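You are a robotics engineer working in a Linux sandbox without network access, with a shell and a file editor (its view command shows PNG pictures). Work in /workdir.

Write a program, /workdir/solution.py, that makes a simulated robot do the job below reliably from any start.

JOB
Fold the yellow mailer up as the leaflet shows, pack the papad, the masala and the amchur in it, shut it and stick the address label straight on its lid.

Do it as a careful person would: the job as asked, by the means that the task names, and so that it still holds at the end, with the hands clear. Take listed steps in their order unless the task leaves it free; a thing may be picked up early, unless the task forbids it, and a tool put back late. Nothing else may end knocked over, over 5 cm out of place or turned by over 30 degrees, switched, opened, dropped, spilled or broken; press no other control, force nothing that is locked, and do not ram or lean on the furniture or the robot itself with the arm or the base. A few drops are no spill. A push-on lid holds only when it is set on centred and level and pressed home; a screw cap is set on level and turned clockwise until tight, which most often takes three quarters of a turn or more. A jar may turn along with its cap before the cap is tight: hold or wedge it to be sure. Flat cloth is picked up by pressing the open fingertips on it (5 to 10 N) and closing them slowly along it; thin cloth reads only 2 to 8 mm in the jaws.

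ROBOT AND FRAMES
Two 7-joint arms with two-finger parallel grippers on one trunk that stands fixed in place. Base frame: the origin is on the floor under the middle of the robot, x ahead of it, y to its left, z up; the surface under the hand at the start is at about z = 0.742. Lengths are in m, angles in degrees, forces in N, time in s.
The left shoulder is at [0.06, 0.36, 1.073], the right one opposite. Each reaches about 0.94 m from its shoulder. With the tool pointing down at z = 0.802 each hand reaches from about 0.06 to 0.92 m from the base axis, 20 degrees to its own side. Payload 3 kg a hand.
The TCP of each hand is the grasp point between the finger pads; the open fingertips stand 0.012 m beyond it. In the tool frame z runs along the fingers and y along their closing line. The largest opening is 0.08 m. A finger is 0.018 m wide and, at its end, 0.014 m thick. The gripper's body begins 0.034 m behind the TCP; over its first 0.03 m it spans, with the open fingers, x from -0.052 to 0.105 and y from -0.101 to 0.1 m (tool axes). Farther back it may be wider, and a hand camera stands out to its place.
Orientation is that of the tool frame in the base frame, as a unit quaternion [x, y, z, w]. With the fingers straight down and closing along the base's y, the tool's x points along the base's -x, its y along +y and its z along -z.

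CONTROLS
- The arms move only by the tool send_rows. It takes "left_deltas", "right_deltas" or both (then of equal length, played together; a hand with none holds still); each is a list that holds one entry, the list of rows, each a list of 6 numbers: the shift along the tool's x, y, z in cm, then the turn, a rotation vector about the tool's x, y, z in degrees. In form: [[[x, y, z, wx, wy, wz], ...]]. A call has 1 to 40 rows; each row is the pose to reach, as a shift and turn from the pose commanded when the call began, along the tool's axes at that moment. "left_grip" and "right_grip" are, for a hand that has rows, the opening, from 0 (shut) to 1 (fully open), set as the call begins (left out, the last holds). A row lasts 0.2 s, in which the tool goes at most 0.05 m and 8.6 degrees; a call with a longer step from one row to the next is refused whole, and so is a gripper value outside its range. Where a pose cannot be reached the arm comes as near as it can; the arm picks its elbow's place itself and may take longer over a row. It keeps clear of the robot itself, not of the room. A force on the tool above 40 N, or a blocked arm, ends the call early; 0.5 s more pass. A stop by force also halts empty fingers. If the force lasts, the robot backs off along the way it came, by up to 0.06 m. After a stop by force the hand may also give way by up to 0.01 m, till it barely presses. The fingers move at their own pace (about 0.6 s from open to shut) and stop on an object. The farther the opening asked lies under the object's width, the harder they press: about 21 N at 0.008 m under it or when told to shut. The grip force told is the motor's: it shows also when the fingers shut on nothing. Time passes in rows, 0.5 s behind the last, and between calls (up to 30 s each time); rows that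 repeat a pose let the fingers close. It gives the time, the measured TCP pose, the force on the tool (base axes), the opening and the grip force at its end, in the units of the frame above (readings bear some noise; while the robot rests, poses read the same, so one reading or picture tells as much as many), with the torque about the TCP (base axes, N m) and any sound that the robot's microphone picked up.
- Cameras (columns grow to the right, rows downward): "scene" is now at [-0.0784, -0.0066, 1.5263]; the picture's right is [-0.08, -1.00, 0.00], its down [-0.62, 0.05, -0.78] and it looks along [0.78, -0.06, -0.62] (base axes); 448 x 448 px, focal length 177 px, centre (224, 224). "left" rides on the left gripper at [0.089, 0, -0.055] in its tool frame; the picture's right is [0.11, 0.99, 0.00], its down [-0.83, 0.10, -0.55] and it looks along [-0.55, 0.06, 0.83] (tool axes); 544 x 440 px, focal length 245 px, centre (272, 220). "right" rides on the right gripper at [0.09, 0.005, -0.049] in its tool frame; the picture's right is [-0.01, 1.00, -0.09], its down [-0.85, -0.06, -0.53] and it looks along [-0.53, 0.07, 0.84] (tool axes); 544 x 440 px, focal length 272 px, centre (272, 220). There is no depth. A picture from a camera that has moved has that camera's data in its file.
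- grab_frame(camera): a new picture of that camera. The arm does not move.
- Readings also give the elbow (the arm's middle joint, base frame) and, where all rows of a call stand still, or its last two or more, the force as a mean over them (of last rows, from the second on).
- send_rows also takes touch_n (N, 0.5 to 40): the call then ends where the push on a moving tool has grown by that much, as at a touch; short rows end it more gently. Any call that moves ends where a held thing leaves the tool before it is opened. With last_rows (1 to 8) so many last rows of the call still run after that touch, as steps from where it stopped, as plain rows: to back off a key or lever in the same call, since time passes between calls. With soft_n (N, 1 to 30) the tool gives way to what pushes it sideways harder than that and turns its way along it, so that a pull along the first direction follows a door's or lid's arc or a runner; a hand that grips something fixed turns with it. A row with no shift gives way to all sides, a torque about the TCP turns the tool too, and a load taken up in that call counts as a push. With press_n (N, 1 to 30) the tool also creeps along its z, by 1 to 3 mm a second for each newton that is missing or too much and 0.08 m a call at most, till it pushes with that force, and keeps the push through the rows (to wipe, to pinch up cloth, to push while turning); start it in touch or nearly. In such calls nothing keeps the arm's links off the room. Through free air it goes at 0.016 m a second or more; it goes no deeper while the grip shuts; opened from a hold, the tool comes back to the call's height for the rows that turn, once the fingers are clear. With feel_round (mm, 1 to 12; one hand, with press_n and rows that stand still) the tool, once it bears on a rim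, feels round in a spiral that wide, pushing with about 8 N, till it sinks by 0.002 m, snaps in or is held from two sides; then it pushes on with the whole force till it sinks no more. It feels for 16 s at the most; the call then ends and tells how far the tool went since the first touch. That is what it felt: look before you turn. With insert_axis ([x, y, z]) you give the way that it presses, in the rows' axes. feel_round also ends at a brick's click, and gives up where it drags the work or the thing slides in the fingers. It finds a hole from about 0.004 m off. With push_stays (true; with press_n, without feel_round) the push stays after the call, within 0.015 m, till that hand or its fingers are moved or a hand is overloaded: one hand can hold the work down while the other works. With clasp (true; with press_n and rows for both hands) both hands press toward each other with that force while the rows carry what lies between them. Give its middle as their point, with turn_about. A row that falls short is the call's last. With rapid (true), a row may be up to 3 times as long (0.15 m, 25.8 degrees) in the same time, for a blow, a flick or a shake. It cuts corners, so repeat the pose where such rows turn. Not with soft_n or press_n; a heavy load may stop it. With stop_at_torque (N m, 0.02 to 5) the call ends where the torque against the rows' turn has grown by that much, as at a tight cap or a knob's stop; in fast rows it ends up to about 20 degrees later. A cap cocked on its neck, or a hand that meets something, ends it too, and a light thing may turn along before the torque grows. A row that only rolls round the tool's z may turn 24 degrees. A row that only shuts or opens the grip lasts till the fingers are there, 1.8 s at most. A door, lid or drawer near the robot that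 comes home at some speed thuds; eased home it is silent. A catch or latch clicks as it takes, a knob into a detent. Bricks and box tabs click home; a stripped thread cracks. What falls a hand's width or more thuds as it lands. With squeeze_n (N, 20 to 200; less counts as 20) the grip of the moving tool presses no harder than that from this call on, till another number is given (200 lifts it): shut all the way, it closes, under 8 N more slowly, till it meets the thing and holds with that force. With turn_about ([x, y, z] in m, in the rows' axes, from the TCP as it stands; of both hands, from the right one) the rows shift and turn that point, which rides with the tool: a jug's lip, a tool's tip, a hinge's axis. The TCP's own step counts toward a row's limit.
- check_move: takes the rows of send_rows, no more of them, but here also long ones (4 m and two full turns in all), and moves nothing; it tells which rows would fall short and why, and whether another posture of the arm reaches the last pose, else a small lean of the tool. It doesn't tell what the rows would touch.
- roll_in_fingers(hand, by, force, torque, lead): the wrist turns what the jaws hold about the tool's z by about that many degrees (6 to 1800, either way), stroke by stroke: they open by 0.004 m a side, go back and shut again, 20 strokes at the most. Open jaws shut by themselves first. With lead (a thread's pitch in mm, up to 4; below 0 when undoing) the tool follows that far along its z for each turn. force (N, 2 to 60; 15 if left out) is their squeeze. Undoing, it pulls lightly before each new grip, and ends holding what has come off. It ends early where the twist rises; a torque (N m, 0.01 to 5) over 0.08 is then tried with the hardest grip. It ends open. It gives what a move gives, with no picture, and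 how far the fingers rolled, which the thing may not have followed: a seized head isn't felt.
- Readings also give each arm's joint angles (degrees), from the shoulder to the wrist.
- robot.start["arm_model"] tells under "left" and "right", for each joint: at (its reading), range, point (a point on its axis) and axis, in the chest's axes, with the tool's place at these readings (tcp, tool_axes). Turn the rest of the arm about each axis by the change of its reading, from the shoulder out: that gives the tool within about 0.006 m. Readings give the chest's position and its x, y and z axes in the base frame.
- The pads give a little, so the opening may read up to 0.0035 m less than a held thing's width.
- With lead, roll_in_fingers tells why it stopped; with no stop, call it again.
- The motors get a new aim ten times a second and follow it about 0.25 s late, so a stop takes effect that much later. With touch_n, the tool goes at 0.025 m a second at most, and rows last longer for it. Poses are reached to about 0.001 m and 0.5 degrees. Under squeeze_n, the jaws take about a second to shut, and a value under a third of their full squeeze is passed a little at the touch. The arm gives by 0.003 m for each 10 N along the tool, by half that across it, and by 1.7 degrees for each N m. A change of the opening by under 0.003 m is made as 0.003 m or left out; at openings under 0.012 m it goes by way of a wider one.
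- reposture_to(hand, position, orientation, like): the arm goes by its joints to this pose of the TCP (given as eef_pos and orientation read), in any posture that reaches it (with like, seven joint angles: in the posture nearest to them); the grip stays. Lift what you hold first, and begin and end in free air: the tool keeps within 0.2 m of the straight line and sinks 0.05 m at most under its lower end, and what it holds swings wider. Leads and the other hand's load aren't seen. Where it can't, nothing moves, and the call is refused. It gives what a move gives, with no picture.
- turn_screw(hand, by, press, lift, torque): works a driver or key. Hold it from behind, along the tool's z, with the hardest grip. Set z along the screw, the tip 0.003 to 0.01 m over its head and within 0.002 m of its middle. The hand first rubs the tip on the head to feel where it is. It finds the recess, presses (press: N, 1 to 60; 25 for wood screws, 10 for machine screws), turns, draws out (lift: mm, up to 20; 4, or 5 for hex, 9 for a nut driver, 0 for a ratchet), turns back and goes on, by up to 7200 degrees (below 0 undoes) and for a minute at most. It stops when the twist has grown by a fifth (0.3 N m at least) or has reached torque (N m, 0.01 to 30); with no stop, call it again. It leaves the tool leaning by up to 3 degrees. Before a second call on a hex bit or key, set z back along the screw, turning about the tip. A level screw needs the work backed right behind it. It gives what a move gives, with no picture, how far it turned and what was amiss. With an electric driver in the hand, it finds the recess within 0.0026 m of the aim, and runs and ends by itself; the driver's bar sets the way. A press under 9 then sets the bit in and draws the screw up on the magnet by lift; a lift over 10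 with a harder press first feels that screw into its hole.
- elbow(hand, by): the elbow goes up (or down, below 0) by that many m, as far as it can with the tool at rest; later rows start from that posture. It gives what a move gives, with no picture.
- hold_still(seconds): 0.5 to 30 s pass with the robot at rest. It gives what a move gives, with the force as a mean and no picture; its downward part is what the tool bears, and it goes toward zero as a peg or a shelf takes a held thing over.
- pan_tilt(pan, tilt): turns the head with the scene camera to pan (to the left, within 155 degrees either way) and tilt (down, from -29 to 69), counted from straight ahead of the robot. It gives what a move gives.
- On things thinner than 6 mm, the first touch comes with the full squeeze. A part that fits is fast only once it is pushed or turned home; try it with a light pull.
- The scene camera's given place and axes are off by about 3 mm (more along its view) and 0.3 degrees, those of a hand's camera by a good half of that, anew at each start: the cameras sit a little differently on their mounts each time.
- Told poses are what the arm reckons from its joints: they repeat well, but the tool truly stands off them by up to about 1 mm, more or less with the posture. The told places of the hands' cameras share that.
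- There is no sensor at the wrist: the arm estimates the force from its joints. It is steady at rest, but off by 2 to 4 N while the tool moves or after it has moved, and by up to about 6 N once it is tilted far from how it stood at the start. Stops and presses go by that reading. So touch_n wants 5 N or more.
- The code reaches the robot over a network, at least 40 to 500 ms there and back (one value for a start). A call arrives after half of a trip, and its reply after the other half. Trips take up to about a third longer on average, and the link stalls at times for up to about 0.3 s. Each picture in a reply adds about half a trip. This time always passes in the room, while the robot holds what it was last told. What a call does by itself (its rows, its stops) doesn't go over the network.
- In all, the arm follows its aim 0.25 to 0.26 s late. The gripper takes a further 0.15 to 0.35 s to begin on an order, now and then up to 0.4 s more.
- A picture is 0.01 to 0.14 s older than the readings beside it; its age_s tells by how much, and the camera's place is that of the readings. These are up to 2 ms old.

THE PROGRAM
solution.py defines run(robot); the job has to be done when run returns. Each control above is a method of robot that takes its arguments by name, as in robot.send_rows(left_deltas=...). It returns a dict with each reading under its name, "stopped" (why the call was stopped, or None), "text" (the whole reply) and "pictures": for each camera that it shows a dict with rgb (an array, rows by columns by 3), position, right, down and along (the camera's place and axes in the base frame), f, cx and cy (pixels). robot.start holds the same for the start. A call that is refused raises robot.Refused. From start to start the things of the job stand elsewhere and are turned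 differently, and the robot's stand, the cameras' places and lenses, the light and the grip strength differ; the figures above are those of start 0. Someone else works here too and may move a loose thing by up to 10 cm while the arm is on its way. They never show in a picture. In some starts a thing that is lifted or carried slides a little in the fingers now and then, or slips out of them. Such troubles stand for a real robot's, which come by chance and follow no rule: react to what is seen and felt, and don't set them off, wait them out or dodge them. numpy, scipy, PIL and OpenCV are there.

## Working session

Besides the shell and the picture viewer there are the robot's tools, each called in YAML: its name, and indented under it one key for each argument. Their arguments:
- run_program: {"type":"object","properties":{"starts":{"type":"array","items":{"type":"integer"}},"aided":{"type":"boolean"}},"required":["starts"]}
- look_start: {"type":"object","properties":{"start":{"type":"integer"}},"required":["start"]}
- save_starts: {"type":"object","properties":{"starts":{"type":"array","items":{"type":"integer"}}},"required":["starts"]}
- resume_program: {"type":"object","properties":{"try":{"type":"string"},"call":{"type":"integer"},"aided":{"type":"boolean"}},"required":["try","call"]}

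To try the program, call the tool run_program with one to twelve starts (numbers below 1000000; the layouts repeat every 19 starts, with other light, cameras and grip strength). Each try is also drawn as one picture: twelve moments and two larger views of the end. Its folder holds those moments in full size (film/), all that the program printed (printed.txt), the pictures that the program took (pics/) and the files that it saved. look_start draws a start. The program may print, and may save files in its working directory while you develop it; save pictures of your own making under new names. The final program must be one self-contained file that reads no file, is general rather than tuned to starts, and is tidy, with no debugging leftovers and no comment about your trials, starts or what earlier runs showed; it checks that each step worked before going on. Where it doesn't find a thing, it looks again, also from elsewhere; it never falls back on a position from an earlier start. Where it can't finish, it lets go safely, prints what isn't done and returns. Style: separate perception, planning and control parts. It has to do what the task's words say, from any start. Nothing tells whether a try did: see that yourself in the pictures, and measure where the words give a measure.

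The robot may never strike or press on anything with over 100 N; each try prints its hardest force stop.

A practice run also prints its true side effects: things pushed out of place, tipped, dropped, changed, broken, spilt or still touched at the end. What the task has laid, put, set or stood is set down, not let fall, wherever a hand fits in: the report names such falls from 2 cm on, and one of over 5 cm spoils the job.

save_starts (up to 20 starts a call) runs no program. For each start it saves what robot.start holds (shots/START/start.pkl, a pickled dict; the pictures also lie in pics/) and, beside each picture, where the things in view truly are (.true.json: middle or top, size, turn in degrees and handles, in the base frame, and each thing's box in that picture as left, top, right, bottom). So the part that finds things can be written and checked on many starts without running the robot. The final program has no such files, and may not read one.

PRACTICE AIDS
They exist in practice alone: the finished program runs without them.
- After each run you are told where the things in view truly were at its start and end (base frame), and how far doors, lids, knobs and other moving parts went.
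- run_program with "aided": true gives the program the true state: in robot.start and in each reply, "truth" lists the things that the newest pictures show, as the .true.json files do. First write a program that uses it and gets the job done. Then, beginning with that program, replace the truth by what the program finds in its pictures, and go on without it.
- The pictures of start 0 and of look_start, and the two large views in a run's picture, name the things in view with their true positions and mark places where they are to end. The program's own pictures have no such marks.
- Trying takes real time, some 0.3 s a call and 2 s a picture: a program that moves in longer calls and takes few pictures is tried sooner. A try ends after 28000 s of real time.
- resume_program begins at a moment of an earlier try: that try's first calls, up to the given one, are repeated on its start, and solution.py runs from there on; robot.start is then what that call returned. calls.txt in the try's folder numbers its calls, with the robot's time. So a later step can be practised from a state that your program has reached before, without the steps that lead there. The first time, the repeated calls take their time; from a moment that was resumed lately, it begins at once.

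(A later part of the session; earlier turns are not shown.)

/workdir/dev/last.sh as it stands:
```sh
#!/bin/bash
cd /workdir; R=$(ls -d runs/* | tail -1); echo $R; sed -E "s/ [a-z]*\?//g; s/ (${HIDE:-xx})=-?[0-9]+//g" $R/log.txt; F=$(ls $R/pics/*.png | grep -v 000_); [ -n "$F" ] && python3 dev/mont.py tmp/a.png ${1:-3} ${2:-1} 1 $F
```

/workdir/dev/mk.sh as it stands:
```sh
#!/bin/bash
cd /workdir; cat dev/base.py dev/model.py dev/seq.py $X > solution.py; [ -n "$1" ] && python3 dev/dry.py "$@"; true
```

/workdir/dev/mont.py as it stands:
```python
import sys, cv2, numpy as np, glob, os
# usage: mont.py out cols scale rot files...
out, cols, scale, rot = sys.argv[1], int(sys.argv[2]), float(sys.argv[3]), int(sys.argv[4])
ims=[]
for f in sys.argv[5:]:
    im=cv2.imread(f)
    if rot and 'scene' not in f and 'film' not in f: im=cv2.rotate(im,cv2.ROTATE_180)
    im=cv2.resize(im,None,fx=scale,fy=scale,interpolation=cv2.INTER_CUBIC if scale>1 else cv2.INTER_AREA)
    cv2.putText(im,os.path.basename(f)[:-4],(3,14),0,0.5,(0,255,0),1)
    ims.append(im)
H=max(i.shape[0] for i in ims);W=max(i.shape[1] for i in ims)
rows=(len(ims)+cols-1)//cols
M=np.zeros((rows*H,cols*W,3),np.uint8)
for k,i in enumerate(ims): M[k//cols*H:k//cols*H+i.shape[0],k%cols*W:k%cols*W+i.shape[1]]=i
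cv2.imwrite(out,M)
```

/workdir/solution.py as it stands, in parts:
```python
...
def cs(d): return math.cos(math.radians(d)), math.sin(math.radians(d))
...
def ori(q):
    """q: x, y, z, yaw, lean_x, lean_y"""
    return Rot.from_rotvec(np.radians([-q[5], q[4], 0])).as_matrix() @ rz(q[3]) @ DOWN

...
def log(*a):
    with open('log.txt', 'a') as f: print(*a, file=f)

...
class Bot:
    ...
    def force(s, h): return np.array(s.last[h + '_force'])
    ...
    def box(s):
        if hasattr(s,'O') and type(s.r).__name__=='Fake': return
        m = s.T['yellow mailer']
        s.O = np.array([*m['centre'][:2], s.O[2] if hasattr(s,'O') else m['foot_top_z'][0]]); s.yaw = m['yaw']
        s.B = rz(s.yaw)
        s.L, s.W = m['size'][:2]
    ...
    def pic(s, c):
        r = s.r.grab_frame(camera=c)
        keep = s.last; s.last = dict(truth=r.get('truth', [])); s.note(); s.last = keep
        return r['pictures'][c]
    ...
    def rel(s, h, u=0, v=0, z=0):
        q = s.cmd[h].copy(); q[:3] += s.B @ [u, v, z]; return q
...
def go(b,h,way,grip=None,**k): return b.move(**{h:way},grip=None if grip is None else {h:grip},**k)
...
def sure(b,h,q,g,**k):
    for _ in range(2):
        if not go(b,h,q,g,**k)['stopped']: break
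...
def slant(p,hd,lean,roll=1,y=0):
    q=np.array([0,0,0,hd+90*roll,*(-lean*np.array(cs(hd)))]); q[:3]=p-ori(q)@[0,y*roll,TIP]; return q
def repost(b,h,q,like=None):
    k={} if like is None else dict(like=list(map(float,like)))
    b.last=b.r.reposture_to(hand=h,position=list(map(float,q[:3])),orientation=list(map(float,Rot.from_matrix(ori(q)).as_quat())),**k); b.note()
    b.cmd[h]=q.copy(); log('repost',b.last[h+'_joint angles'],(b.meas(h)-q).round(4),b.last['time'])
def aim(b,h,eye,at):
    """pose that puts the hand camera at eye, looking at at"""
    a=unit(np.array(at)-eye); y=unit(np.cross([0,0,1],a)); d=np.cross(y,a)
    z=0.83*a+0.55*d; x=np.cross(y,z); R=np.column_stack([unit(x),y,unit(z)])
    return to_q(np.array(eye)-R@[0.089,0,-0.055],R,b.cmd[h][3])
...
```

View /workdir/tmp/a.png

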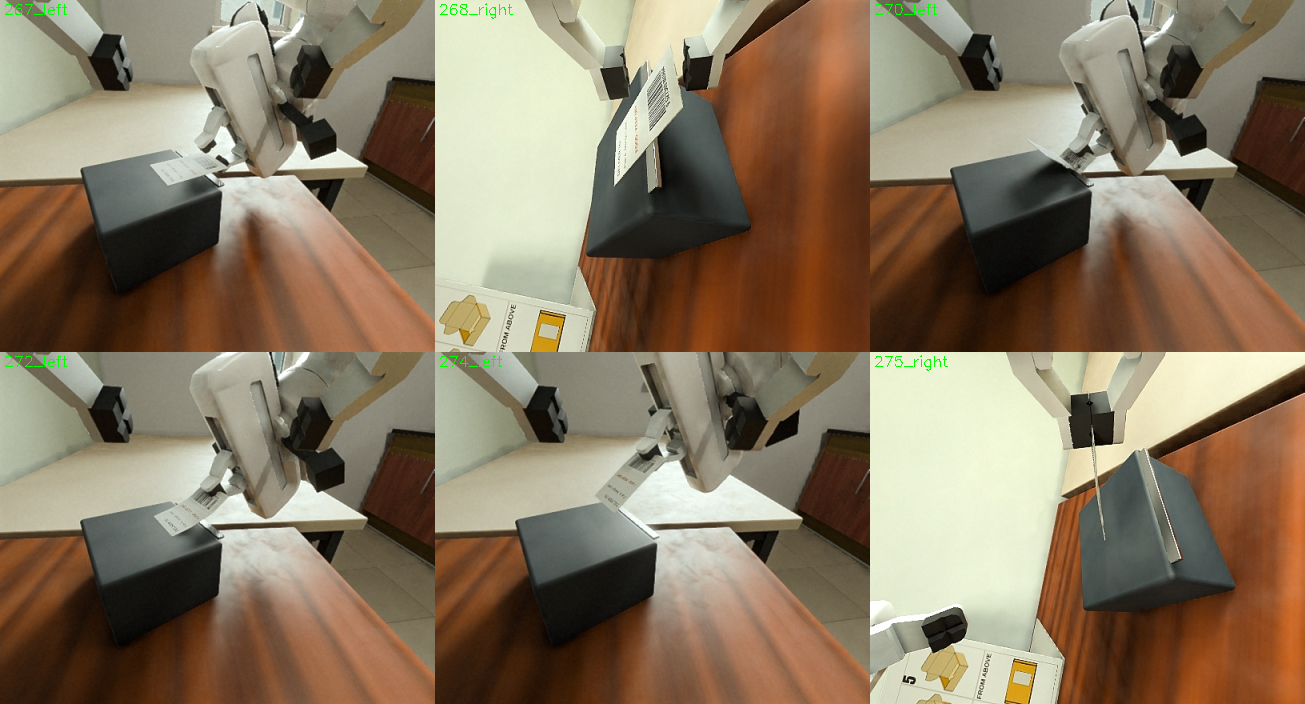

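```bash
cd /workdir && cat > dev/x.py <<'EOF'
def run(robot):
    b = Bot(robot); b.box(); b.H=0.056; b.O[2]=0.7377; P=b.P; h='right'; H=b.H
    def lab(tag):
        t=b.T['address label']; log(f'[{b.n}]',tag,'address label' in b.fresh,(b.B.T@(t['centre']-b.O)*1000).round(),t['yaw']-b.yaw,t['tilt'],((np.array(t['foot_top_z'])-b.O[2])*1000).round(),'F',b.force(h),b.T['yellow mailer']['centre'])
    t=b.T['address label']; hd=t['yaw']+90; d=np.array([*cs(hd),0]); p=np.array(t['centre'])-0.0255*d+[0,0,0.003]
    S=lambda p: slant(p,hd,55,-1)
    go(b,h,np.array([0.55,-0.33,1.0,b.cmd[h][3],0,0]))
    repost(b,h,S(p-0.06*d+[0,0,0.12]),[-25,35,0,125,130,60,-130])
    go(b,h,[S(p-0.035*d),S(p)],0.35); lab('at')
    go(b,h,[S(p),S(p+[0,0,0.002]),S(p+[0,0,0.006])],0,hold=2); lab('shut')
    go(b,h,S(p+[0,0,0.15]),step=0.015); lab('up')
    hd=b.yaw+90; u=0.1*b.L; W=lambda v,z: b.O+b.B@[u,v,H+0.002+z]
    repost(b,h,S(W(-0.02,0.16)),[24,28,20,131,-122,48,-119])
    go(b,'left',aim(b,'left',b.O+b.B@[-0.14,0.06,0.13],W(0,0)))
    go(b,h,S(W(-0.012,0.05))); lab('above')
    go(b,h,[S(W(0.0375-math.sqrt(0.0625**2-z*z)+0.002*(0.04-z)/0.027,z)) for z in (0.04,0.035,0.03,0.025,0.02,0.016,0.013)]); lab('down'); b.pic('left')
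    sure(b,h,slant(W(-0.0215,0.013),hd,55,-1,-0.003),0.006/0.08,hold=3); lab('open'); b.pic('left')
    sure(b,h,b.rel(h,v=-0.008),None,step=0.002); lab('back8'); b.pic('left')
    sure(b,h,b.rel(h,v=-0.012),None,step=0.002); lab('back20'); b.pic('left')
    sure(b,h,b.rel(h,v=-0.02),None,step=0.003); lab('back40'); b.pic('left'); b.pic('right')
EOF
X=dev/x.py dev/mk.sh; python3 - <<'EOF'
import sys; sys.path.insert(0,'/workdir')
from solution import *
print(ori(slant(np.zeros(3),0,55,-1)).round(2), slant(np.zeros(3),0,55,-1,-0.003)-slant(np.zeros(3),0,55,-1))
EOF
```

```text
[[-0.    0.57  0.82]
 [ 1.    0.    0.  ]
 [-0.    0.82 -0.57]] [-1.72072931e-03 -6.66133815e-19 -2.45745613e-03  0.00000000e+00
  0.00000000e+00  0.00000000e+00]
```

```bash
cd /workdir && sed -i 's/55,-1,-0.003)/55,-1,0.003)/' dev/x.py && X=dev/x.py dev/mk.sh
```

```text
(no output)
```

resume_program:
  try: "runs/056_start3"
  call: 215
  aided: true

```text
start 3: the program ran to its end; ended at 601 s after 19 calls; force stops 0; side effects: parcel label is still touched; picture: runs/059_start3/film.png
truly, at the start (base frame, m): yellow mailer middle [0.543, 0.049, 0.739], turned -89.0 degrees; papad middle [0.458, 0.416, 0.747], turned 4.0 degrees; yellow mailer inside top [0.547, 0.049, 0.74], turned -89.0 degrees; masala middle [0.639, 0.458, 0.747], turned 0.0 degrees; amchur middle [0.612, 0.359, 0.747], turned 178.0 degrees; address label middle [0.703, -0.347, 0.813], turned -51.0 degrees; yellow mailer right inner wall middle [0.546, -0.129, 0.739], turned to -0.0 degrees (shut 90.0, open 0.0); yellow mailer right wall top middle [0.546, -0.098, 0.739], turned to -0.0 degrees (shut 90.0, open 0.0); yellow mailer right outer wall middle [0.545, -0.067, 0.739],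 turned to -0.0 degrees (shut 90.0, open 0.0); yellow mailer right back ear middle [0.624, -0.058, 0.739], turned to 0.0 degrees (shut 90.0, open 0.0); yellow mailer right front ear middle [0.466, -0.06, 0.739], turned to -0.0 degrees (shut 90.0, open 0.0); yellow mailer right lid wing middle [0.705, -0.046, 0.739], turned to 0.0 degrees (shut 90.0, open 0.0); yellow mailer back wall middle [0.624, 0.05, 0.739], turned to -0.0 degrees (shut 90.0, open 0.0); yellow mailer front wall middle [0.463, 0.048, 0.739], turned to 0.0 degrees (shut 90.0, open 0.0); yellow mailer lid middle [0.703, 0.052, 0.739], turned to -0.0 degrees (shut 90.0, open 0.0); label feeder middle [0.738, -0.319, 0.775], turned -51.0 degrees
truly, at the end (base frame, m): yellow mailer middle [0.509, -0.005, 0.739], turned -95.0 degrees; papad middle [0.458, 0.416, 0.747], turned 4.0 degrees; masala middle [0.639, 0.458, 0.747], turned 0.0 degrees; amchur middle [0.612, 0.359, 0.747], turned 178.0 degrees; address label middle [0.513, -0.023, 0.806], turned -96.0 degrees; yellow mailer lid middle [0.51, -0.005, 0.793], turned to 91.1 degrees (shut 90.0, open 0.0); yellow mailer tuck flap middle [0.459, -0.001, 0.766], turned to 88.5 degrees (shut 90.0, open 0.0); yellow mailer front wall middle [0.456, -0.001, 0.766], turned to 89.3 degrees (shut 90.0, open 0.0); yellow mailer right wall top middle [0.502, -0.09, 0.794], turned to 93.5 degrees (shut 90.0, open 0.0); yellow mailer right inner wall middle [0.502, -0.086, 0.767], turned to 85.7 degrees (shut 90.0, open 0.0); yellow mailer right outer wall middle [0.502, -0.094, 0.767], turned to 89.5 degrees (shut 90.0, open 0.0); yellow mailer left wall top middle [0.517, 0.08, 0.795], turned to 83.5 degrees (shut 90.0, open 0.0); yellow mailer back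 wall middle [0.562, -0.01, 0.767], turned to 91.1 degrees (shut 90.0, open 0.0); yellow mailer left lid wing middle [0.517, 0.071, 0.772], turned to 90.1 degrees (shut 90.0, open 0.0); yellow mailer left inner wall middle [0.516, 0.076, 0.768], turned to 95.7 degrees (shut 90.0, open 0.0); yellow mailer left front ear middle [0.487, 0.082, 0.766], turned to 89.4 degrees (shut 90.0, open 0.0)
truly, parts that move: yellow mailer right inner wall turns from 90 (shut) to 0 (open) degrees: -0 at the start, -0 to 85.7 on the way, 85.7 at the end; yellow mailer right wall top turns from 90 (shut) to 0 (open) degrees: -0 at the start, -0 to 93.5 on the way, 93.5 at the end; yellow mailer right outer wall turns from 90 (shut) to 0 (open) degrees: -0 at the start, -0 to 89.5 on the way, 89.5 at the end; yellow mailer right back ear turns from 90 (shut) to 0 (open) degrees: 0 at the start, 0 to 0 on the way, 0 at the end; yellow mailer right front ear turns from 90 (shut) to 0 (open) degrees: -0 at the start, -0 to 89.4 on the way, 89.4 at the end; yellow mailer right lid wing turns from 90 (shut) to 0 (open) degrees: 0 at the start, 0 to 90.6 on the way, 90.6 at the end; yellow mailer back wall turns from 90 (shut) to 0 (open) degrees: -0 at the start, -0 to 91.2 on the way, 91.1 at the end; yellow mailer front wall turns from 90 (shut) to 0 (open) degrees: 0 at the start, 0 to 89.3 on the way, 89.3 at the end
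```

```bash
cd /workdir && dev/last.sh 3 0.8
```

```text
runs/059_start3
repost [-31.3, 10.7, 20.8, 133.2, 95.9, 36.0, -44.3] [ 0.0002 -0.0007 -0.0004 -0.1655 -0.1844  0.1053] 569.0
[3] at True [359. 134.  75.] 35.0 0 [74. 75.] F [-2.9 -1.7  2.9] [0.544, 0.002, 0.739]
[4] shut True [359. 134.  83.] 35.0 5 [74. 92.] F [-3.  -1.1  3.1] [0.544, 0.002, 0.739]
[5] up True [363. 129. 212.] 35.0 39 [189. 235.] F [-2.3 -0.5  1.6] [0.544, 0.002, 0.739]
repost [14.2, 6.9, 25.9, 135.1, -108.5, 32.7, -138.3] [ 2.000000e-04 -2.000000e-04  0.000000e+00  3.600191e+02  4.840000e-02
  2.278000e-01] 583.4
[8] above True [18.  9. 90.] -1.0 39 [ 67. 114.] F [-3.1 -1.   3.1] [0.544, 0.002, 0.739]
[9] down True [18.  5. 68.] -1.0 9 [58. 77.] F [-3.5 -1.2  4.5] [0.544, 0.002, 0.739]
[11] open True [17.  6. 67.] -1.0 13 [58. 77.] F [-3.  -1.5  4. ] [0.545, 0.002, 0.739]
[13] back8 True [19. -2. 68.] -3.0 17 [58. 78.] F [-2.8 -0.9  2. ] [0.538, 0.001, 0.739]
[15] back20 True [ 21. -14.  68.] -6.0 19 [58. 78.] F [-1.1 -1.1  2.6] [0.528, -0.002, 0.739]
[17] back40 True [ 23. -33.  68.] -10.0 17 [58. 79.] F [-0.6 -1.2  3.9] [0.509, -0.005, 0.739]
```

View /workdir/tmp/a.png

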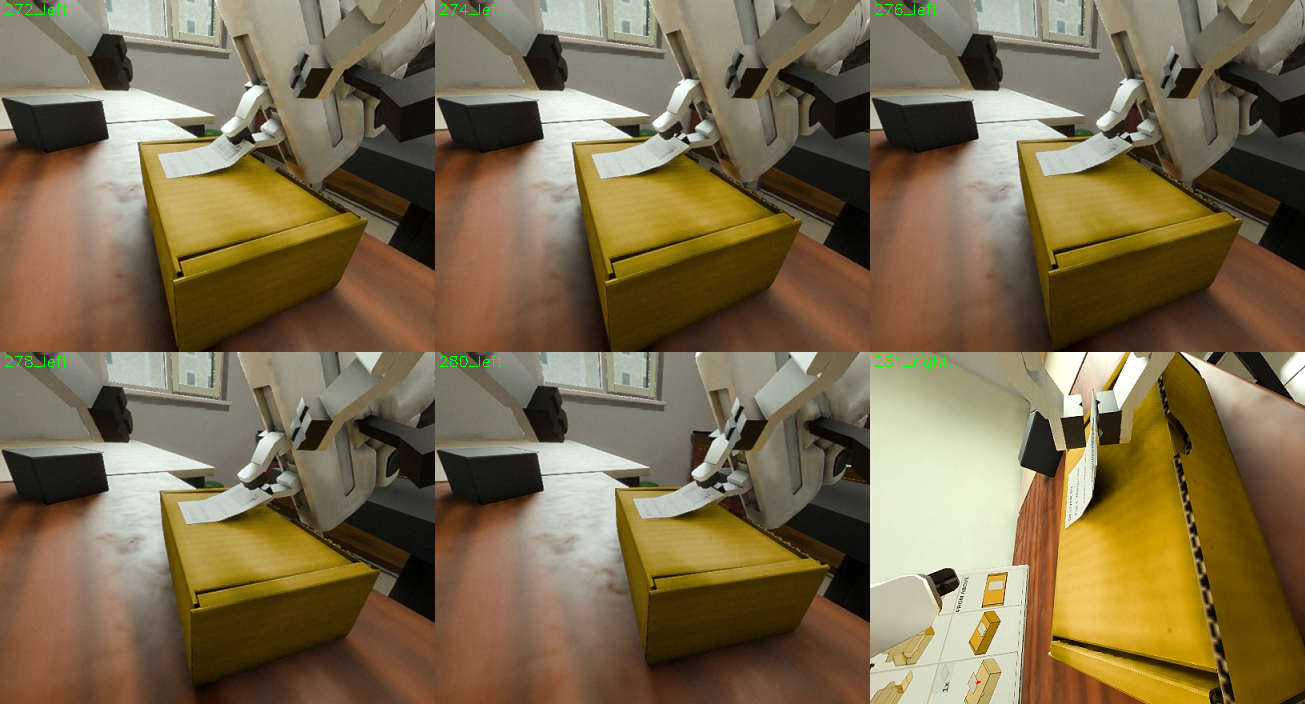

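```bash
cd /workdir && ls && wc -l dev/*.py && cat dev/base.py && cat dev/x.py && cat dev/mk.sh dev/last.sh
```

```text
dev
pics
runs
shots
solution.py
start0
tmp
  129 dev/base.py
   25 dev/clear.py
   57 dev/dry.py
   31 dev/e1.py
   37 dev/e2.py
   18 dev/e3.py
   22 dev/fitc.py
   19 dev/fitc2.py
   59 dev/kin.py
   40 dev/model.py
   15 dev/mont.py
   43 dev/opt_ear.py
   22 dev/opt_ear2.py
    5 dev/raw.py
  295 dev/seq.py
   48 dev/seq1.py
  134 dev/seq2.py
   20 dev/x.py
 1019 total
import math, json, time
import numpy as np
import cv2
from scipy.spatial.transform import Rotation as Rot

def unit(v):
    v = np.asarray(v, float)
    return v / np.linalg.norm(v)
def rz(d): return Rot.from_rotvec([0, 0, math.radians(d)]).as_matrix()
def cs(d): return math.cos(math.radians(d)), math.sin(math.radians(d))
DOWN = np.diag([-1., 1., -1.])
TIP = 0.0127
HANDS = ('left', 'right')
SIDE = {'left': 1, 'right': -1}

def ori(q):
    """q: x, y, z, yaw, lean_x, lean_y"""
    return Rot.from_rotvec(np.radians([-q[5], q[4], 0])).as_matrix() @ rz(q[3]) @ DOWN

def to_q(p, R, near):
    up = -R[:, 2]
    h = math.hypot(up[0], up[1]); a = math.degrees(math.atan2(h, up[2]))
    l = up[:2] / max(h, 1e-9) * a
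    M = Rot.from_rotvec(np.radians([-l[1], l[0], 0])).as_matrix().T @ R @ DOWN
    y = math.degrees(math.atan2(M[1, 0], M[0, 0]))
    return np.array([*p, y + 360 * round((near - y) / 360), *l])

def log(*a):
    with open('log.txt', 'a') as f: print(*a, file=f)

def eased(far, ang, step, turn):
    n = 1
    while True:
        i = np.arange(n)
        size = np.minimum(0.006 + 0.011 * np.minimum(i + 0.6, n - 1 - i), min(step, turn * max(far, 1e-6) / max(ang, 1e-6)))
        if n == 1: size = np.minimum(0.012, [min(step, turn * max(far, 1e-6) / max(ang, 1e-6))])
        if size.sum() >= max(far, 1e-6) * (1 - 1e-6): return np.cumsum(size) / size.sum()
        n += 1

class Bot:
    def __init__(s, robot):
        s.r = robot; s.last = robot.start
        if 'left_eef_pos' not in s.last: s.last = robot.hold_still(seconds=0.5)
        s.cmd = {h: s.meas(h) for h in HANDS}
        s.T = {}; s.n = -1; s.A = {}; s.note()
        if type(robot).__name__=='Fake': robot.bot = s; robot.env = globals()
    def meas(s, h):
        p = np.array(s.last[h + '_eef_pos']); R = Rot.from_quat(s.last[h + '_orientation']).as_matrix()
        az = math.degrees(math.atan2(p[1] - 0.36 * SIDE[h], p[0] - 0.06))
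        return to_q(p, R, az + SIDE[h] * s.last[h + '_joint angles'][6])
    def force(s, h): return np.array(s.last[h + '_force'])
    def note(s):
        s.n += 1; s.fresh = set()
        with open('raw.jsonl', 'a') as f: f.write(json.dumps({k: v for k, v in s.last.items() if k not in ('pictures', 'text')}) + '\n')
        for t in s.last.get('truth', []):
            k = t['name'].replace('yellow mailer ', ''); s.T[k] = t; s.fresh.add(k)
        for k, v in s.last.items():
            if not (k.startswith(('left_', 'right_', 'chest', 'head', 'stop', 'hardest')) or 'joints allow' in k or k in ('text', 'time', 'truth', 'pictures', 'arm_model')): log('  ##', k.replace('out of reach, approached as far as the arm can',''), v)
    def box(s):
        if hasattr(s,'O') and type(s.r).__name__=='Fake': return
        m = s.T['yellow mailer']
        s.O = np.array([*m['centre'][:2], s.O[2] if hasattr(s,'O') else m['foot_top_z'][0]]); s.yaw = m['yaw']
        s.B = rz(s.yaw)
        s.L, s.W = m['size'][:2]
    def P(s, u, v, z, xdir=-90, lean=(0, 0), off=(0, 0, 0)):
        """off: tool-frame offset from the fingertip centre; lean: (toward +u, toward +v) degrees"""
        l = s.B[:2, :2] @ np.array(lean, float)
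        q = np.array([0, 0, 0, xdir + s.yaw + 180, *l], float)
        q[:3] = s.O + s.B @ np.array([u, v, z]) - ori(q) @ (np.array(off) + [0, 0, TIP])
        return q
    def G(s, p, z, x, near=-90, off=(0, 0, 0)):
        z = unit(z); x = unit(np.array(x, float) - z * (z @ x)); R = s.B @ np.column_stack([x, np.cross(z, x), z])
        return to_q(s.O + s.B @ np.array(p) - R @ (np.array(off) + [0, 0, TIP]), R, near + s.yaw + 180)
    def st(s, tag='', hands='lr'):
        o = f'[{s.n}] {tag}'
        for h in HANDS:
            if h[0] in hands:
                q = s.meas(h)
                o += f' {h[0]}:' + ','.join(f'{x*1000:.1f}' for x in s.B.T @ (q[:3] + ori(q)[:, 2] * TIP - s.O)) + ' F' + ','.join(f'{x:.1f}' for x in s.B.T @ s.force(h)) + f" w{s.last[h+'_gripper_width']*1000:.0f}"
        m = s.T['yellow mailer']
        o += ' M' + ('' if 'yellow mailer' in s.fresh else '~') + ','.join(f'{x*1000:.0f}' for x in s.B.T @ (np.array(m['centre']) - s.O)) + f" y{m['yaw']-s.yaw:.0f} t{m.get('tilt')} |"
        for k, t in sorted(s.T.items()):
            if 'now' in t and abs(t['now']) > 1.5:
                o += ' ' + ''.join(w[0] for w in k.replace(' wall','').split()) + (f"={t['now']:.0f}" if k in s.fresh else '?')
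        log(o)
    def pic(s, c):
        r = s.r.grab_frame(camera=c)
        keep = s.last; s.last = dict(truth=r.get('truth', [])); s.note(); s.last = keep
        return r['pictures'][c]
    def rows(s, h, poses):
        q0 = s.cmd[h]; R0 = ori(q0)
        return [[*map(float, R0.T @ (q[:3] - q0[:3]) * 100), *map(float, np.degrees(Rot.from_matrix(R0.T @ ori(q)).as_rotvec()))] for q in poses]
    def move(s, left=None, right=None, step=0.04, turn=8.0, grip=None, hold=0, **kw):
        ways = {h: np.atleast_2d(w) for h, w in (('left', left), ('right', right)) if w is not None}
        n = max(len(w) for w in ways.values())
        dense = {h: [] for h in ways}
        prev = {h: s.cmd[h] for h in ways}
        for i in range(n):
            tgt = {h: w[min(i, len(w) - 1)] for h, w in ways.items()}
            far = max(np.linalg.norm((tgt[h] - prev[h])[:3]) for h in ways)
            ang = max(abs((tgt[h] - prev[h])[3]) + np.linalg.norm((tgt[h] - prev[h])[4:]) for h in ways)
            for h in ways: dense[h] += [prev[h] + (tgt[h] - prev[h]) * t for t in eased(far, ang, step, turn)]
            prev = tgt
        for h in ways: dense[h] += [dense[h][-1]] * hold
        N = len(next(iter(dense.values())))
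        i = 0
        while i < N:
            j = min(N, i + 40)
            for h in ways:
                for m in range(i, j):
                    if np.abs(dense[h][m] - s.cmd[h])[3:].sum() > 150: j = m; break
            a = dict(kw)
            for h in ways:
                a[h + '_deltas'] = [s.rows(h, dense[h][i:j])]
                if grip and h in grip: a[h + '_grip'] = float(grip[h])
            s.last = s.r.send_rows(**a)
            for h in ways: s.cmd[h] = dense[h][j - 1]
            s.note()
            if s.last['stopped']:
                log('STOP', s.last['stopped'][8:150])
                for h in HANDS: s.cmd[h] = s.meas(h)
                break
            short = [h for h in ways if any(k.startswith(h + ' hand out of reach') for k in s.last)]
            for h in short: s.cmd[h] = s.meas(h)
            if short: break
            i = j
        return s.last
    def rel(s, h, u=0, v=0, z=0):
        q = s.cmd[h].copy(); q[:3] += s.B @ [u, v, z]; return q
def run(robot):
    b = Bot(robot); b.box(); b.H=0.056; b.O[2]=0.7377; P=b.P; h='right'; H=b.H
    def lab(tag):
        t=b.T['address label']; log(f'[{b.n}]',tag,'address label' in b.fresh,(b.B.T@(t['centre']-b.O)*1000).round(),t['yaw']-b.yaw,t['tilt'],((np.array(t['foot_top_z'])-b.O[2])*1000).round(),'F',b.force(h),b.T['yellow mailer']['centre'])
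    t=b.T['address label']; hd=t['yaw']+90; d=np.array([*cs(hd),0]); p=np.array(t['centre'])-0.0255*d+[0,0,0.003]
    S=lambda p: slant(p,hd,55,-1)
    go(b,h,np.array([0.55,-0.33,1.0,b.cmd[h][3],0,0]))
    repost(b,h,S(p-0.06*d+[0,0,0.12]),[-25,35,0,125,130,60,-130])
    go(b,h,[S(p-0.035*d),S(p)],0.35); lab('at')
    go(b,h,[S(p),S(p+[0,0,0.002]),S(p+[0,0,0.006])],0,hold=2); lab('shut')
    go(b,h,S(p+[0,0,0.15]),step=0.015); lab('up')
    hd=b.yaw+90; u=0.1*b.L; W=lambda v,z: b.O+b.B@[u,v,H+0.002+z]
    repost(b,h,S(W(-0.02,0.16)),[24,28,20,131,-122,48,-119])
    go(b,'left',aim(b,'left',b.O+b.B@[-0.14,0.06,0.13],W(0,0)))
    go(b,h,S(W(-0.012,0.05))); lab('above')
    go(b,h,[S(W(0.0375-math.sqrt(0.0625**2-z*z)+0.002*(0.04-z)/0.027,z)) for z in (0.04,0.035,0.03,0.025,0.02,0.016,0.013)]); lab('down'); b.pic('left')
    sure(b,h,slant(W(-0.0215,0.013),hd,55,-1,0.003),0.006/0.08,hold=3); lab('open'); b.pic('left')
    sure(b,h,b.rel(h,v=-0.008),None,step=0.002); lab('back8'); b.pic('left')
    sure(b,h,b.rel(h,v=-0.012),None,step=0.002); lab('back20'); b.pic('left')
    sure(b,h,b.rel(h,v=-0.02),None,step=0.003); lab('back40'); b.pic('left'); b.pic('right')
#!/bin/bash
cd /workdir; cat dev/base.py dev/model.py dev/seq.py $X > solution.py; [ -n "$1" ] && python3 dev/dry.py "$@"; true
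#!/bin/bash
cd /workdir; R=$(ls -d runs/* | tail -1); echo $R; sed -E "s/ [a-z]*\?//g; s/ (${HIDE:-xx})=-?[0-9]+//g" $R/log.txt; F=$(ls $R/pics/*.png | grep -v 000_); [ -n "$F" ] && python3 dev/mont.py tmp/a.png ${1:-3} ${2:-1} 1 $F
```

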